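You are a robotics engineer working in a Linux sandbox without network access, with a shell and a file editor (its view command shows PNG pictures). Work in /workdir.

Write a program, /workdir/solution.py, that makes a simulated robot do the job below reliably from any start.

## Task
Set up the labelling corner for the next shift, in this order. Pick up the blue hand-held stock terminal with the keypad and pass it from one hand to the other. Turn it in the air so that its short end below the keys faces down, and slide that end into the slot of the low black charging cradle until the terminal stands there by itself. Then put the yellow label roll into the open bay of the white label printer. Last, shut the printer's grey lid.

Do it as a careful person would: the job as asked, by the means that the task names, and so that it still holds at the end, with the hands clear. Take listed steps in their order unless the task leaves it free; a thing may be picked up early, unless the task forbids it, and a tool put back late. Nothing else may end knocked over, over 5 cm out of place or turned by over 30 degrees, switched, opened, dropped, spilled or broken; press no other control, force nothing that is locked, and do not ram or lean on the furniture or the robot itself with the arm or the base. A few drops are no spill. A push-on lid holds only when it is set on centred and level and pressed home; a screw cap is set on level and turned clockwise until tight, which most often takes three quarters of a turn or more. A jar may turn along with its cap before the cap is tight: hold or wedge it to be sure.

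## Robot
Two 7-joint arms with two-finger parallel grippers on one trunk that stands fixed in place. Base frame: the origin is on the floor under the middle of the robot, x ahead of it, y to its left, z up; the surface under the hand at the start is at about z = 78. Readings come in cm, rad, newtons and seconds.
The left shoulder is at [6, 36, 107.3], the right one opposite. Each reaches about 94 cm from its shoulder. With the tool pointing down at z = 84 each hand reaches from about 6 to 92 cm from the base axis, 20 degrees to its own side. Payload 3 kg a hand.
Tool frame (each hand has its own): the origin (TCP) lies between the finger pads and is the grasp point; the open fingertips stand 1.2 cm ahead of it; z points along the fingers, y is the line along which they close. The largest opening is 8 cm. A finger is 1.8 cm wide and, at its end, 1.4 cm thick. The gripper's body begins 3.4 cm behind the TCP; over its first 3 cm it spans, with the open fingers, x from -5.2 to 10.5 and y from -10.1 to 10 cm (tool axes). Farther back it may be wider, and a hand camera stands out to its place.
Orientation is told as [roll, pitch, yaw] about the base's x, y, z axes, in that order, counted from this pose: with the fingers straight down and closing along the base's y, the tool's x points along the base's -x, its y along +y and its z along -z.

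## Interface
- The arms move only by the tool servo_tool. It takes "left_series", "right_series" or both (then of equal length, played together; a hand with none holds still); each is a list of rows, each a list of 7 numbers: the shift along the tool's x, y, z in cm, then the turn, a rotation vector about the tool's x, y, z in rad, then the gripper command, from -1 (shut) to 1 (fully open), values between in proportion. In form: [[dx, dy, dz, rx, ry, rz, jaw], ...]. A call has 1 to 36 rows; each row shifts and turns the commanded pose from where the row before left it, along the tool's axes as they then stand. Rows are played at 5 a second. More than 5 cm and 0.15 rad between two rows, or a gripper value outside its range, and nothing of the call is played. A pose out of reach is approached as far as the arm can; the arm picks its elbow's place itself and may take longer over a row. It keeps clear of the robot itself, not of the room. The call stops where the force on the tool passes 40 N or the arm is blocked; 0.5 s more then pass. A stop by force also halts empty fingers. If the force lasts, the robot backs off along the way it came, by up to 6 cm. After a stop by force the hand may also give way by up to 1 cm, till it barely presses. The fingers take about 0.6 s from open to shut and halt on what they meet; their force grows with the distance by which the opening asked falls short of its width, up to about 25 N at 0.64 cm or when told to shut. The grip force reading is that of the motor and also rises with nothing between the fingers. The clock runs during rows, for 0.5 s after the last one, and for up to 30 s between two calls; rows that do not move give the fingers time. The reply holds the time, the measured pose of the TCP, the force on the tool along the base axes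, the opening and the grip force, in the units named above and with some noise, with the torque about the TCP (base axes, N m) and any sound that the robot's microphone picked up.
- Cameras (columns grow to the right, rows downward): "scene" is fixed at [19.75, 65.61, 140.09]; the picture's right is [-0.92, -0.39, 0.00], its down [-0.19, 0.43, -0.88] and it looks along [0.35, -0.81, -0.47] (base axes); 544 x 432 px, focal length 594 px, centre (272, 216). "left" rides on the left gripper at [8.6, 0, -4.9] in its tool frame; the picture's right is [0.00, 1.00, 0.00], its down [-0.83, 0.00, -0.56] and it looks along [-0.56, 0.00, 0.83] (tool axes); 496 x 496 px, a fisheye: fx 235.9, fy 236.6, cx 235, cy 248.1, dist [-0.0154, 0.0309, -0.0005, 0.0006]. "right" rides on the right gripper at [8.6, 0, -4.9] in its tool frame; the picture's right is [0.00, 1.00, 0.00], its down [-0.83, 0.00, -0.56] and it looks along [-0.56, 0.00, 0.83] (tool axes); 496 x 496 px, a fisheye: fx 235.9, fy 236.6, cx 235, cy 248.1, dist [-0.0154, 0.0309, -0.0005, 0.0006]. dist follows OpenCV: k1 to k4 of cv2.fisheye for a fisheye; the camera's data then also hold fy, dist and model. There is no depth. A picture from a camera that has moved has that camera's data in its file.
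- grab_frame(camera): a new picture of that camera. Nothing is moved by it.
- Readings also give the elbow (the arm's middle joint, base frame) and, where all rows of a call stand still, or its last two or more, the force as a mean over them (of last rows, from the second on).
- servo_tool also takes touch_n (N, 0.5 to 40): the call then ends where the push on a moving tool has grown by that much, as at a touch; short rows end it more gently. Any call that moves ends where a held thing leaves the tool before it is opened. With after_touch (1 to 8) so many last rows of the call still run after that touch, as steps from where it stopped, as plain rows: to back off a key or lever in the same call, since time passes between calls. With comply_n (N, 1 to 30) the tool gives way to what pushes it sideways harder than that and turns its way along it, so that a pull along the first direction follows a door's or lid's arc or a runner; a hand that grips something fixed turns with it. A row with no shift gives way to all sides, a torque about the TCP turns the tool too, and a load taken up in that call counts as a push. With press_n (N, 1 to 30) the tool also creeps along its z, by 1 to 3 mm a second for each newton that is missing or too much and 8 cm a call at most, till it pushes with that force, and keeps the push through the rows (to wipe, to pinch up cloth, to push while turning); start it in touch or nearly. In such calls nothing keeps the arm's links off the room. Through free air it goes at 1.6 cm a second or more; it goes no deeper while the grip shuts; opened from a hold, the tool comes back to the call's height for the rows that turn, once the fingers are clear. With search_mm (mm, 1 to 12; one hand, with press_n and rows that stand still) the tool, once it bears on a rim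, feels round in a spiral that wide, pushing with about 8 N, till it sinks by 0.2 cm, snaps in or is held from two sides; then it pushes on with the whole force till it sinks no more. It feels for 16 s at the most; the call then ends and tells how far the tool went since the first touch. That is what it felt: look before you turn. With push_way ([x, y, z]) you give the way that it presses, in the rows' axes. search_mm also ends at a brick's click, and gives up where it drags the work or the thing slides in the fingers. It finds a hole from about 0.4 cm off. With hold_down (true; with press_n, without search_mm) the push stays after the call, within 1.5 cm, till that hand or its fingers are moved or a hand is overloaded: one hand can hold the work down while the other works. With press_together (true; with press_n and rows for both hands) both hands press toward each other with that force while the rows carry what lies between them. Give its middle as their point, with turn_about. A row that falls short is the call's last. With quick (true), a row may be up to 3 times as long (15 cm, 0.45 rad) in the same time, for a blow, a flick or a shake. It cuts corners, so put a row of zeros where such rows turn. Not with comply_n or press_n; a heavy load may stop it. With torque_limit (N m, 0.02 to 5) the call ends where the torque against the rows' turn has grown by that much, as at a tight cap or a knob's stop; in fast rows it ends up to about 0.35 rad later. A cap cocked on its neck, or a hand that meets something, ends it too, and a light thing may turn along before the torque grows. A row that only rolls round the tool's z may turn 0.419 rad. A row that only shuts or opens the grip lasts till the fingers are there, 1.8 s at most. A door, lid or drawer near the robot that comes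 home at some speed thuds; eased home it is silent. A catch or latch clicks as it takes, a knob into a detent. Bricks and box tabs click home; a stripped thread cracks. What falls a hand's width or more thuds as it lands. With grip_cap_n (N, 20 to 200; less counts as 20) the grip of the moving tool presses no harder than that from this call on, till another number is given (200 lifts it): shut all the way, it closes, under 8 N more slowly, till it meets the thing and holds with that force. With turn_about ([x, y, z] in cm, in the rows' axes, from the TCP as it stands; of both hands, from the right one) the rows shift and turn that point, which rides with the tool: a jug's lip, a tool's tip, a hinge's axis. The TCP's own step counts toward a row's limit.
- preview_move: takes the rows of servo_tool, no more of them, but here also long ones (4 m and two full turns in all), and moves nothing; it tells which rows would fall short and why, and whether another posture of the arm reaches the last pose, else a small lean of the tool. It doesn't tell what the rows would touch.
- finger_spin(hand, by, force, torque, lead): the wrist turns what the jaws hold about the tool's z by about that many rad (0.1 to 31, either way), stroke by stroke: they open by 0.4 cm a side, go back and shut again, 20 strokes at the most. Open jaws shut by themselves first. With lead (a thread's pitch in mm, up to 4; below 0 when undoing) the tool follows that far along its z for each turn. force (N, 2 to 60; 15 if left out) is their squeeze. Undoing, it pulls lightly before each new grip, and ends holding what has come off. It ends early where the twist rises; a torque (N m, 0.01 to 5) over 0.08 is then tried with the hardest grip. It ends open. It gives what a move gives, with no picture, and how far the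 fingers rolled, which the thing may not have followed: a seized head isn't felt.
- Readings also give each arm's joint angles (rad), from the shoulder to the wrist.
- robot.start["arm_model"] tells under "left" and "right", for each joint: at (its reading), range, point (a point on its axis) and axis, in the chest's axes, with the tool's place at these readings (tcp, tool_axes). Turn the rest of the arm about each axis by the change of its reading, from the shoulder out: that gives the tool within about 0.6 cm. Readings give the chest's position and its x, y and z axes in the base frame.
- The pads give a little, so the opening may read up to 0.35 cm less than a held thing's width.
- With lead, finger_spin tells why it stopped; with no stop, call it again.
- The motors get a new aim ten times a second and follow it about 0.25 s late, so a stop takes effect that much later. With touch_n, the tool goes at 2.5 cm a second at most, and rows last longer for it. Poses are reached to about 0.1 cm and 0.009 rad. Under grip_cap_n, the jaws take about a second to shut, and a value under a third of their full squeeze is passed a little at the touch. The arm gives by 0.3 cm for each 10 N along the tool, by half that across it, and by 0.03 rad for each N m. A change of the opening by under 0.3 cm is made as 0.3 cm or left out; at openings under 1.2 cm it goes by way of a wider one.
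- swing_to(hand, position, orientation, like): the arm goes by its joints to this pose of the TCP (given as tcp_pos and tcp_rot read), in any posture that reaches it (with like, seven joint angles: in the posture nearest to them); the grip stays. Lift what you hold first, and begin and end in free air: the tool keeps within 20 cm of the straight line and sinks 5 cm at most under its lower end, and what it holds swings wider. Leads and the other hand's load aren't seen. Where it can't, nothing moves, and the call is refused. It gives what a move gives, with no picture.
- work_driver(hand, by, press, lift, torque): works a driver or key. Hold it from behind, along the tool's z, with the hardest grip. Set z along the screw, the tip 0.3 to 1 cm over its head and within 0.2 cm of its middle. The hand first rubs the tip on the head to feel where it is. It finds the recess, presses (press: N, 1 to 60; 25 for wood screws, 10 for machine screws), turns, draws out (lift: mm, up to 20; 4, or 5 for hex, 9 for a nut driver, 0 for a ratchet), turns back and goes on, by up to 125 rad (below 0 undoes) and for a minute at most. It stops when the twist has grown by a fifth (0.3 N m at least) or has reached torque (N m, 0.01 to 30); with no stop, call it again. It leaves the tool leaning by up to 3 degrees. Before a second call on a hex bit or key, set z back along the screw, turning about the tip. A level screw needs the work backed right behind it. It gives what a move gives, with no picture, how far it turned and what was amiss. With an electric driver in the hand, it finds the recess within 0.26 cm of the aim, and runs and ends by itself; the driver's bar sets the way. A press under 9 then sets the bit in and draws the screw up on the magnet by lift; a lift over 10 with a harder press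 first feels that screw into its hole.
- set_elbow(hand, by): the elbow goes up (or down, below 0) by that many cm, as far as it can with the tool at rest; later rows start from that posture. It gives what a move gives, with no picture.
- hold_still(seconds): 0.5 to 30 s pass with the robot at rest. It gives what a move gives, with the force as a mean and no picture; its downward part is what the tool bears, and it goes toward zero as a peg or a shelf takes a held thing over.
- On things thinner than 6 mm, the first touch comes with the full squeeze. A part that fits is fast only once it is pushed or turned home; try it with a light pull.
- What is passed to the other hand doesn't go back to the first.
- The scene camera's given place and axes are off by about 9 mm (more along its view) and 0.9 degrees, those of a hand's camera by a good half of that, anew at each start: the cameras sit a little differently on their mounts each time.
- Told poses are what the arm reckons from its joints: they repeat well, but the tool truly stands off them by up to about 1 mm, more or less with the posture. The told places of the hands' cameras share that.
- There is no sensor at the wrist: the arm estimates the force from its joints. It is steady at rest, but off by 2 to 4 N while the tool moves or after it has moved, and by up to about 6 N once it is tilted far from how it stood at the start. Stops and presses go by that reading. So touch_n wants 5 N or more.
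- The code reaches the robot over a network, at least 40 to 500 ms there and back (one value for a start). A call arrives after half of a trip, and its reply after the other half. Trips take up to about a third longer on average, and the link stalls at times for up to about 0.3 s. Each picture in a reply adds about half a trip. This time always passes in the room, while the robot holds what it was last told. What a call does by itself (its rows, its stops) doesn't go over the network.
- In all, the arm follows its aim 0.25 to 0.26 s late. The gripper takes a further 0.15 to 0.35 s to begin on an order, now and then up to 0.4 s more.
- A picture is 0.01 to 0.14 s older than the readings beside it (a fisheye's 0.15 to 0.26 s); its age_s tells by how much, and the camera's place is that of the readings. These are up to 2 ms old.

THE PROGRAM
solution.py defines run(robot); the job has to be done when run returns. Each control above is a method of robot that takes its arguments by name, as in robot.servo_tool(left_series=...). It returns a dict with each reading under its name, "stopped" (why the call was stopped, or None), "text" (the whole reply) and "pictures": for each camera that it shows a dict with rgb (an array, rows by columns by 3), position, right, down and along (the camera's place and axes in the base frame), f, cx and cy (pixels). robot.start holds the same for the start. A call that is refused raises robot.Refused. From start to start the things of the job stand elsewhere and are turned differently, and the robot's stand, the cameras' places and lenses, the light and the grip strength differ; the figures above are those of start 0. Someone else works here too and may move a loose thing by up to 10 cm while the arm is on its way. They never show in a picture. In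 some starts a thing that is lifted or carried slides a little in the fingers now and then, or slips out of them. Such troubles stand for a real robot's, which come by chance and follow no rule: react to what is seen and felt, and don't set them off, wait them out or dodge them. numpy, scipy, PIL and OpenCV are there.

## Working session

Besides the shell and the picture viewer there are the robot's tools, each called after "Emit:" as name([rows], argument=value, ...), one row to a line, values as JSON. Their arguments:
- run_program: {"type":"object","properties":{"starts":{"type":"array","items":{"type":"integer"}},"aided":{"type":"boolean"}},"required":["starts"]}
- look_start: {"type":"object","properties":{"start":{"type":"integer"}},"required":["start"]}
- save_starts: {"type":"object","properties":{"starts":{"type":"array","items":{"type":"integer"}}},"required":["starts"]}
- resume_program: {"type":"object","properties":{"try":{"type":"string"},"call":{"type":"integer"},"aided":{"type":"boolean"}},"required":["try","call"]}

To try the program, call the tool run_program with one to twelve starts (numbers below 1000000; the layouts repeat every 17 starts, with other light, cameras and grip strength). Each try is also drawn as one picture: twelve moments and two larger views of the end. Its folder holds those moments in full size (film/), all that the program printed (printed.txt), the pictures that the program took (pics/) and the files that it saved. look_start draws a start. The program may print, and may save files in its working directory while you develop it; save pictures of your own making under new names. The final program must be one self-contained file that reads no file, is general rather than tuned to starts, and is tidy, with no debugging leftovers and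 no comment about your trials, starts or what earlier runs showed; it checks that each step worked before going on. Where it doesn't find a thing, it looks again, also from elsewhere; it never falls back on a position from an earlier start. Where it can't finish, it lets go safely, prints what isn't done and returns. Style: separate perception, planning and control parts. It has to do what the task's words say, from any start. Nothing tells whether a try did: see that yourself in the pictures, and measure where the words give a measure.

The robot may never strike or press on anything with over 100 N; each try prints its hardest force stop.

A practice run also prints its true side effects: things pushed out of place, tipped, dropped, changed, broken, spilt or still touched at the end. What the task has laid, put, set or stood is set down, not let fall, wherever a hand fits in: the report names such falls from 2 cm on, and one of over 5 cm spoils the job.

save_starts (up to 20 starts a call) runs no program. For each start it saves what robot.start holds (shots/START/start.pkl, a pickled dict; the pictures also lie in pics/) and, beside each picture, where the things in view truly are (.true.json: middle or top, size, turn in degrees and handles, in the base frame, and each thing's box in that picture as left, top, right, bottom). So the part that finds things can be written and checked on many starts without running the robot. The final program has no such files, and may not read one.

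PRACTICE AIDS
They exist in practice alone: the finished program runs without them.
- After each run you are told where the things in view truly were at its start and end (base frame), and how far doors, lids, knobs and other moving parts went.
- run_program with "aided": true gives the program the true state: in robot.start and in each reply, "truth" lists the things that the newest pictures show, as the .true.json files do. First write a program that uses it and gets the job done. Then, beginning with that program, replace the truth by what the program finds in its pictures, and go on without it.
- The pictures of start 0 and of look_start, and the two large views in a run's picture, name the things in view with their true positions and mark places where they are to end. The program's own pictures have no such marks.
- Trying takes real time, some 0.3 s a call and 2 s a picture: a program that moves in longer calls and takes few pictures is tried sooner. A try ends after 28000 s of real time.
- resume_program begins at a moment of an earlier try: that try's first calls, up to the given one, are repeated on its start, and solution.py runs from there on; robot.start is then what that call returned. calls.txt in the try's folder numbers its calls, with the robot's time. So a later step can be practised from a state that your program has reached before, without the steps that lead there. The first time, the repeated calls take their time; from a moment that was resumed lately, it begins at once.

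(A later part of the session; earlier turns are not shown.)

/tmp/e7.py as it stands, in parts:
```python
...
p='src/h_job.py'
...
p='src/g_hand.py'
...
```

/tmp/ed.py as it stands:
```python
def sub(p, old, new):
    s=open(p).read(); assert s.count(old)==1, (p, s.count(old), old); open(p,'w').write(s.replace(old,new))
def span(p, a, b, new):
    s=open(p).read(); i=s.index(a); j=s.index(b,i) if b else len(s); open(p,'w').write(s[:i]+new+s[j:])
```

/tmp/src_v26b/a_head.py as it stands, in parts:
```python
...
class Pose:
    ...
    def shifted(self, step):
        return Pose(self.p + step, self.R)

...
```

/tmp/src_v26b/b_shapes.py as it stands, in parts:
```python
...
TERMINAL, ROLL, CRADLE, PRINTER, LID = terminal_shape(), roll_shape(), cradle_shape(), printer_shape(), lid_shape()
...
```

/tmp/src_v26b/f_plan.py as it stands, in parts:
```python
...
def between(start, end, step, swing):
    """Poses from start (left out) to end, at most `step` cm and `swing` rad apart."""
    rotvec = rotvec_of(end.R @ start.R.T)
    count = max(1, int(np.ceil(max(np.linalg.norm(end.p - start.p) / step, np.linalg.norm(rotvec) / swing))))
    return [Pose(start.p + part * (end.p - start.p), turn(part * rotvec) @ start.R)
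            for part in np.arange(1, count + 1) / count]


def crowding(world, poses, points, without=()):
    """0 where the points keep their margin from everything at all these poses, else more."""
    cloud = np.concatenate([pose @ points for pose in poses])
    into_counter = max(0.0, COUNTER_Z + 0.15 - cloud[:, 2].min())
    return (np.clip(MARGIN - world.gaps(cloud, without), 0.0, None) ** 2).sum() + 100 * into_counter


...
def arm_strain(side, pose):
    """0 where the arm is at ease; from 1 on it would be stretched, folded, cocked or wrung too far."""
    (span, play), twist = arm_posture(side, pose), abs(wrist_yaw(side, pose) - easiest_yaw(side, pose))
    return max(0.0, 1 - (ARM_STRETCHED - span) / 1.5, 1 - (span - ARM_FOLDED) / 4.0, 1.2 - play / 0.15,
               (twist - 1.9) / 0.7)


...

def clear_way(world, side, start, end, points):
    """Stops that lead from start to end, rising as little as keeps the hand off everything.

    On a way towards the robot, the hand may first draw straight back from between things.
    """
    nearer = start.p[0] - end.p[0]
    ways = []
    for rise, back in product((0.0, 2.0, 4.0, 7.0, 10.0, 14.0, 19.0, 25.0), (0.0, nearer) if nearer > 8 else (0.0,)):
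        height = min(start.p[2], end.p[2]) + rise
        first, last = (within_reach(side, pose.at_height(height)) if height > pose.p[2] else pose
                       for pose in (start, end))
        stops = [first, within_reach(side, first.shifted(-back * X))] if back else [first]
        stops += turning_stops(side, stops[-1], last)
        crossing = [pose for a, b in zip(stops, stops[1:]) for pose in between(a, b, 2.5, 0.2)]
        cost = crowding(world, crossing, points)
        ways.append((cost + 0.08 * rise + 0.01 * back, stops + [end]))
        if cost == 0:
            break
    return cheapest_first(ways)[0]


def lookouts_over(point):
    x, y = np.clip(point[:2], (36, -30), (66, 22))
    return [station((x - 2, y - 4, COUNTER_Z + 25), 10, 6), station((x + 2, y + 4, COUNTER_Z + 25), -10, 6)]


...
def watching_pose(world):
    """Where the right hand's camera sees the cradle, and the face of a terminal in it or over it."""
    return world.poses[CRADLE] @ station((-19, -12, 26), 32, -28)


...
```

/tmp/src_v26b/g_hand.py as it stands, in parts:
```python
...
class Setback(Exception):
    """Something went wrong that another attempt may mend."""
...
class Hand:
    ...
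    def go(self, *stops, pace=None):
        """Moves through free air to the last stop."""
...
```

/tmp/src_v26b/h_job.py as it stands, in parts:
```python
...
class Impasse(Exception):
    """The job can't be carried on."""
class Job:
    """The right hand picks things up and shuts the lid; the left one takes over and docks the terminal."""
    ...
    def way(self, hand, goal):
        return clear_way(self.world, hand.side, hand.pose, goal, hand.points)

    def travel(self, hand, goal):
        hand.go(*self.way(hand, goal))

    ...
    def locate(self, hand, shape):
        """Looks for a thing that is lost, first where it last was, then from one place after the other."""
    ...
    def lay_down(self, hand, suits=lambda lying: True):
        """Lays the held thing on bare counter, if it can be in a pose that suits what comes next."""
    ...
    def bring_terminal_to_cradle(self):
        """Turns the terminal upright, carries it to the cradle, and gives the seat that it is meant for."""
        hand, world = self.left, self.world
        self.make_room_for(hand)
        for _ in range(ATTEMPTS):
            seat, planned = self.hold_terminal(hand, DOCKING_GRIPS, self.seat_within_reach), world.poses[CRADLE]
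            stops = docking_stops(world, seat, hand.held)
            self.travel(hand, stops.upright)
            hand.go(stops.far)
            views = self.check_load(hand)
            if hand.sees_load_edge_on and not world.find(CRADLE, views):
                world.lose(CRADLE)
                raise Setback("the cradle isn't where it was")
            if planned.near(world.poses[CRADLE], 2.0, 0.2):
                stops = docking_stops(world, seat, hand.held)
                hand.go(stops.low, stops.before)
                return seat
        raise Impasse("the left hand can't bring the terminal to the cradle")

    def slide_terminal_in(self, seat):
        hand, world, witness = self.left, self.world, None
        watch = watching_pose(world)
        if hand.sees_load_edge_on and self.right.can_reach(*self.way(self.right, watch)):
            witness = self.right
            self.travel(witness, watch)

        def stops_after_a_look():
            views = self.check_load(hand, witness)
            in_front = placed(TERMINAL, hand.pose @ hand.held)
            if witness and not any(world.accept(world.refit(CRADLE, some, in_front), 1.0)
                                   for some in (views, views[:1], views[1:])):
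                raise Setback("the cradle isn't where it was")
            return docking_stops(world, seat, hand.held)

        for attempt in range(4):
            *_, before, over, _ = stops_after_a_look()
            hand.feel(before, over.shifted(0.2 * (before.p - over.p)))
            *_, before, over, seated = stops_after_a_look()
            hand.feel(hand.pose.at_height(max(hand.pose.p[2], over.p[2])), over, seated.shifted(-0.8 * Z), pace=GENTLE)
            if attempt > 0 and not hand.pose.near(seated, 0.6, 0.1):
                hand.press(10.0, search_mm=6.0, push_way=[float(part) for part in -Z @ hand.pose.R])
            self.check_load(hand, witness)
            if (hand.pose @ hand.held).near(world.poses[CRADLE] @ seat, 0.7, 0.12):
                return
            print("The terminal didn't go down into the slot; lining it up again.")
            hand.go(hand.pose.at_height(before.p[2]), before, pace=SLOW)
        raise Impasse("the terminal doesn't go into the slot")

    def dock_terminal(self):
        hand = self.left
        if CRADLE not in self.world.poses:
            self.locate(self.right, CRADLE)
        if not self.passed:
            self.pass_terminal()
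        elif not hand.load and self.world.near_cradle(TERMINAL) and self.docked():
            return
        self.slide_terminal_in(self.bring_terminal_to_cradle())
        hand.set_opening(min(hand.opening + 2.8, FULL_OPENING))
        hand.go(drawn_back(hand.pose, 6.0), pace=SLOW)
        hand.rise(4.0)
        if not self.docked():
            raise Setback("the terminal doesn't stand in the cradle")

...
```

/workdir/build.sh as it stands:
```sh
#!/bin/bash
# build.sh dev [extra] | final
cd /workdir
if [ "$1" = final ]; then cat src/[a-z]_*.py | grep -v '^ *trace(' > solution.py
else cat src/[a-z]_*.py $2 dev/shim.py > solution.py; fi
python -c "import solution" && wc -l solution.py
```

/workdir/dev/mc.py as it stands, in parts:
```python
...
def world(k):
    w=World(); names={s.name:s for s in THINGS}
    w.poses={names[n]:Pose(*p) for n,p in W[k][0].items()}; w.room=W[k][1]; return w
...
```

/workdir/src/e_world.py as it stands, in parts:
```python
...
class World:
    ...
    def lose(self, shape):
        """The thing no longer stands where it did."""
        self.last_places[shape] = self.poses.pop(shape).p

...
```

```bash
cd /workdir; cat > /tmp/e4.py <<'E'
exec(open('/tmp/ed.py').read())
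old=open('/tmp/src_v25b/f_plan.py').read(); i=old.index('def clear_way'); j=old.index('def lookouts_over')
span('src/f_plan.py','def clear_way','def lookouts_over',old[i:j]+'''def out_from_between(world, side, start, end, points):
    """The start, drawn straight back until it is abreast of the end, unless the hand has less room that way."""
    back = start.shifted(min(0.0, end.p[0] - start.p[0]) * X)
    tighter = crowding(world, between(start, back, 2.5, 1.0), points) > crowding(world, [start], points) + 0.5
    return start if tighter or arm_strain(side, back) >= 1 else back


''')
sub('src/h_job.py','''            self.travel(hand, stops.upright)
''','''            hand.go(out_from_between(world, hand.side, hand.pose, stops.upright, hand.points))
            self.travel(hand, stops.upright)
''')
sub('src/h_job.py','''        raise Impasse("the terminal doesn't go into the slot")
''','''        world.lose(CRADLE)
        raise Setback("the terminal doesn't go into the slot")
''')
sub('src/h_job.py','''        if CRADLE not in self.world.poses:
            self.locate(self.right, CRADLE)
''','''        if CRADLE not in self.world.poses:
            if hand.load:
                self.lay_down(hand)
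            self.locate(self.right, CRADLE)
''')
sub('/tmp/roomy.py',"way=clear_way(w,'left',s0,st.upright,pts)","b=out_from_between(w,'left',s0,st.upright,pts); way=[b]+clear_way(w,'left',b,st.upright,pts)")
E
python /tmp/e4.py; ./build.sh dev; python /tmp/roomy.py
```

```text
1992 solution.py
0 inner 1.00 1 z94 foot 2.3-6.6 | 1 z94 foot 0.9-4.4 | 1 z94 foot 1.0-4.4 | 1 z94 foot 0.9-4.4 | 1 z94 foot 1.0-4.4
1 inner 1.00 1 z94 foot 2.4-6.6 | 1 z94 foot 1.0-4.4 | 1 z94 foot 1.0-4.4 | 1 z94 foot 1.0-4.4 | 1 z94 foot 1.0-4.4
2 inner 1.00 1 z94 foot 2.4-6.6 | 1 z94 foot 1.0-4.5 | 1 z98 foot 3.5-18.5 | 1 z94 foot 1.0-4.5 | 1 z98 foot 3.5-18.5
3 inner 1.00 1 z94 foot 2.3-6.6 | 1 z94 foot 1.0-4.4 | 1 z94 foot 1.0-4.4 | 1 z94 foot 1.0-4.4 | 1 z94 foot 1.0-4.4
4 inner 1.00 1 z94 foot 2.3-6.6 | 1 z94 foot 0.9-4.4 | 1 z98 foot 3.5-18.4 | 1 z94 foot 0.9-4.4 | 1 z98 foot 3.5-18.4
5 inner 1.00 1 z94 foot 2.3-6.6 | 1 z94 foot 1.7-6.4 | 1 z94 foot 1.7-6.4 | 1 z94 foot 0.9-4.4 | 1 z94 foot 1.0-4.4
6 inner 1.00 1 z94 foot 2.4-6.6 | 1 z94 foot 1.0-4.5 | 1 z94 foot 1.0-4.5 | 1 z94 foot 1.0-4.5 | 1 z94 foot 1.0-4.5
7 inner 1.00 1 z94 foot 2.4-6.6 | 1 z94 foot 1.0-4.4 | 1 z94 foot 1.2-4.4 | 1 z94 foot 1.0-4.4 | 1 z94 foot 1.2-4.4
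8 inner 1.00 1 z94 foot 2.3-6.6 | 1 z94 foot 0.9-4.4 | 1 z94 foot 0.9-4.4 | 1 z94 foot 0.9-4.4 | 1 z94 foot 0.9-4.4
9 inner 1.00 1 z94 foot 2.4-6.6 | 1 z94 foot 1.0-4.5 | 0 z94 foot 2.5-4.5 | 1 z94 foot 1.0-4.5 | 0 z94 foot 2.5-4.5
10 inner 1.00 1 z95 foot 2.4-6.6 | 1 z94 foot 1.1-4.5 | 1 z94 foot 1.1-4.5 | 1 z94 foot 1.1-4.5 | 1 z94 foot 1.1-4.5
11 inner 1.00 1 z94 foot 2.3-6.6 | 1 z94 foot 3.5-14.4 | 1 z94 foot 3.5-14.4 | 1 z94 foot 1.0-4.4 | 1 z94 foot 1.0-4.4
12 inner 1.00 1 z94 foot 2.3-6.6 | 1 z94 foot 1.0-4.4 | 0 z94 foot 2.4-4.4 | 1 z94 foot 1.0-4.4 | 0 z94 foot 2.4-4.4
13 inner 1.00 1 z94 foot 2.4-6.6 | 1 z94 foot 1.1-4.4 | 1 z94 foot 1.9-4.4 | 1 z94 foot 1.1-4.4 | 1 z94 foot 1.9-4.4
14 inner 1.00 1 z94 foot 2.3-6.6 | 1 z94 foot 1.0-4.4 | 1 z94 foot 1.0-4.4 | 1 z94 foot 1.0-4.4 | 1 z94 foot 1.0-4.4
15 inner 1.00 1 z94 foot 2.4-6.6 | 1 z94 foot 1.1-4.5 | 1 z94 foot 1.9-4.5 | 1 z94 foot 1.1-4.5 | 1 z94 foot 1.9-4.5
16 inner 1.00 1 z94 foot 2.4-6.6 | 1 z94 foot 1.0-4.5 | 1 z94 foot 1.0-4.5 | 1 z94 foot 1.0-4.5 | 1 z94 foot 1.0-4.5
```

```bash
cd /workdir; cat > dev/x_redo.py <<'E'

_slide = Job.slide_terminal_in; _N = [1]
def _slide2(self, seat):
    if _N[0]:
        _N[0] = 0; self.travel(self.right, watching_pose(self.world)); self.world.lose(CRADLE); raise Setback('test')
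    _slide(self, seat)
Job.slide_terminal_in = _slide2
E
./build.sh dev dev/x_redo.py
```

```text
1999 solution.py
```

Emit:
run_program(starts=[143,155], aided=true)

```text
start 143: the program ran to its end; ended at 258 s after 161 calls; force stops 0; side effects: none; picture: runs/034_start143/film.png
truly, at the start (base frame, cm): stock terminal middle [49.8, 3.0, 79.2], turned -90.0 degrees; charging cradle well top [80.0, 15.0, 79.8], turned -90.0 degrees; label roll middle [44.6, -10.3, 81.1], turned -57.0 degrees; printer roll bay top [74.7, -1.0, 79.4], turned -90.0 degrees; printer lid middle [81.3, -1.0, 92.9], turned to 100.0 degrees (shut 0.0, open 100.0); price checker middle [76.0, -25.0, 88.0], turned -90.0 degrees; printer power key middle [65.2, 3.0, 87.0], slid to -0.0 (shut 0.0, open 0.2); kids wash bottle middle [65.2, -53.9, 90.8], turned -87.0 degrees; dome cap middle [72.7, -53.5, 91.1], turned -87.0 degrees; price checker clear key middle [72.2, -27.8, 81.2], slid to -0.0 (shut 0.0, open 0.2); print key middle [65.2, -5.0, 87.0], slid to -0.0 (shut 0.0, open 0.2); dome cap middle [62.0, -49.3, 86.1], turned 88.0 degrees; price checker power key middle [72.2, -22.2, 81.2], slid to -0.0 (shut 0.0, open 0.2); kids wash bottle middle [69.5, -49.5, 86.1], turned 88.0 degrees; rubber stamp middle [50.0, -30.0, 81.9], turned -90.0 degrees; charging cradle middle [80.0, 15.0, 81.8], turned -90.0 degrees
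truly, at the end (base frame, cm): stock terminal middle [80.0, 15.0, 87.6], turned 90.0 degrees; charging cradle well top [80.0, 15.0, 79.8], turned -90.0 degrees; label roll middle [74.2, -1.1, 82.5], turned -57.0 degrees; printer lid middle [74.7, -1.0, 87.4], turned to -0.0 degrees (shut 0.0, open 100.0); kids wash bottle middle [65.2, -53.9, 90.8], turned -87.0 degrees; dome cap middle [62.0, -49.3, 86.1], turned 88.0 degrees; rubber stamp middle [50.0, -30.0, 81.9], turned -90.0 degrees; kids wash bottle middle [64.9, -64.7, 91.4], turned -100.0 degrees; kids wash bottle middle [67.6, -58.5, 86.3], turned -84.0 degrees; dome cap middle [72.7, -53.5, 91.1], turned -87.0 degrees; kids wash bottle middle [66.7, -51.1, 81.2], turned -100.0 degrees; kids wash bottle middle [69.5, -49.5, 86.1], turned 88.0 degrees; dome cap middle [63.2, -59.2, 81.5], turned -102.0 degrees; slotted basket middle [67.8, -62.5, 88.5], turned -90.0 degrees; dome cap middle [71.9, -66.7, 93.3], turned -100.0 degrees
truly, parts that move: printer lid turns from 0 (shut) to 100 (open) degrees: 100 at the start, -0 to 100 on the way, -0 at the end; printer power key slides from 0 (shut) to 2 (open) mm: -0 at the start, -0 to -0 on the way, -0 at the end; price checker clear key slides from 0 (shut) to 2 (open) mm: -0 at the start, -0 to -0 on the way, -0 at the end; print key slides from 0 (shut) to 2 (open) mm: -0 at the start, -0 to -0 on the way, -0 at the end; price checker power key slides from 0 (shut) to 2 (open) mm: -0 at the start, -0 to -0 on the way, -0 at the end; terminal one key slides from 0 (shut) to 2 (open) mm: -0 at the start, -0 to -0 on the way, -0 at the end; terminal four key slides from 0 (shut) to 2 (open) mm: -0 at the start, -0 to -0 on the way, -0 at the end; terminal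 seven key slides from 0 (shut) to 2 (open) mm: -0 at the start, -0 to -0 on the way, -0 at the end
Done: the terminal stands in its cradle, the roll is in the printer and the lid is shut.

start 155: the program ran to its end; ended at 296 s after 162 calls; force stops 0; side effects: none; picture: runs/034_start155/film.png
truly, at the start (base frame, cm): stock terminal middle [44.8, 3.0, 79.2], turned -90.0 degrees; charging cradle well top [75.0, 15.0, 79.8], turned -90.0 degrees; label roll middle [24.7, -9.0, 81.1], turned -15.0 degrees; printer lid middle [76.3, -1.0, 92.9], turned to 100.0 degrees (shut 0.0, open 100.0); print key middle [60.2, -5.0, 87.0], slid to -0.0 (shut 0.0, open 0.2); printer power key middle [60.2, 3.0, 87.0], slid to -0.0 (shut 0.0, open 0.2); rubber stamp middle [45.0, -30.0, 81.9], turned -90.0 degrees; price checker middle [71.0, -25.0, 88.0], turned -90.0 degrees; price checker power key middle [67.2, -22.2, 81.2], slid to -0.0 (shut 0.0, open 0.2); terminal three key middle [45.6, 1.2, 80.4], slid to -0.0 (shut 0.0, open 0.2); terminal six key middle [44.1, 1.2, 80.4], slid to -0.0 (shut 0.0, open 0.2); price checker clear key middle [67.2, -27.8, 81.2], slid to -0.0 (shut 0.0, open 0.2); terminal nine key middle [42.6, 1.2, 80.4], slid to -0.0 (shut 0.0, open 0.2); label printer middle [64.5, -1.0, 82.9], turned -90.0 degrees; terminal enter key middle [41.1, 1.2, 80.4], slid to -0.0 (shut 0.0, open 0.2); terminal two key middle [45.6, 3.0, 80.4], slid to -0.0 (shut 0.0, open 0.2)
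truly, at the end (base frame, cm): stock terminal middle [75.1, 15.0, 87.6], turned 90.0 degrees; charging cradle well top [75.0, 15.0, 79.8], turned -90.0 degrees; printer lid middle [69.7, -1.0, 87.4], turned to -0.0 degrees (shut 0.0, open 100.0); kids wash bottle middle [60.2, -53.9, 90.8], turned -87.0 degrees; dome cap middle [57.0, -49.3, 86.1], turned 88.0 degrees; rubber stamp middle [45.0, -30.0, 81.9], turned -90.0 degrees; kids wash bottle middle [59.9, -64.7, 91.4], turned -100.0 degrees; dome cap middle [67.7, -53.5, 91.1], turned -87.0 degrees; kids wash bottle middle [62.6, -58.5, 86.3], turned -84.0 degrees; kids wash bottle middle [64.5, -49.5, 86.1], turned 88.0 degrees; kids wash bottle middle [61.7, -51.1, 81.2], turned -100.0 degrees; dome cap middle [58.2, -59.2, 81.5], turned -102.0 degrees; slotted basket middle [62.8, -62.5, 88.5], turned -90.0 degrees; dome cap middle [66.9, -66.7, 93.3], turned -100.0 degrees; dome cap middle [70.0, -57.7, 85.6], turned -84.0 degrees; dome cap middle [69.0, -52.4, 81.5], turned -100.0 degrees
truly, parts that move: printer lid turns from 0 (shut) to 100 (open) degrees: 100 at the start, -0 to 100 on the way, -0 at the end; print key slides from 0 (shut) to 2 (open) mm: -0 at the start, -0 to -0 on the way, -0 at the end; printer power key slides from 0 (shut) to 2 (open) mm: -0 at the start, -0 to -0 on the way, -0 at the end; price checker power key slides from 0 (shut) to 2 (open) mm: -0 at the start, -0 to -0 on the way, -0 at the end; terminal three key slides from 0 (shut) to 2 (open) mm: -0 at the start, -0 to -0 on the way, -0 at the end; terminal six key slides from 0 (shut) to 2 (open) mm: -0 at the start, -0 to -0 on the way, -0 at the end; price checker clear key slides from 0 (shut) to 2 (open) mm: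 -0 at the start, -0 to -0 on the way, -0 at the end; terminal nine key slides from 0 (shut) to 2 (open) mm: -0 at the start, -0 to -0 on the way, -0 at the end
Done: the terminal stands in its cradle, the roll is in the printer and the lid is shut.
```

```bash
cd /workdir; rm -rf /tmp/src_v26c; cp -r src /tmp/src_v26c; ./build.sh final; python /tmp/unused.py; awk 'length>120' solution.py | wc -l; grep -n -i 'trace\|truth\|pickle\|open(\|start [0-9]\|trial' solution.py; python -m pyflakes solution.py 2>/dev/null; grep -h 'PRINT' runs/034_*/trace.txt | cut -c1-140
```

```text
1932 solution.py
unused globals/attrs: ['run']
likely_poses ['score']
0
1205:def way_into_the_open(world, rest):
1626:            shift = way_into_the_open(self.world, rest)
#65 t101 PRINT Setback: test; trying again.
#157 t253 PRINT Done: the terminal stands in its cradle, the roll is in the printer and the lid is shut.
#67 t116 PRINT Setback: test; trying again.
#158 t290 PRINT Done: the terminal stands in its cradle, the roll is in the printer and the lid is shut.
```

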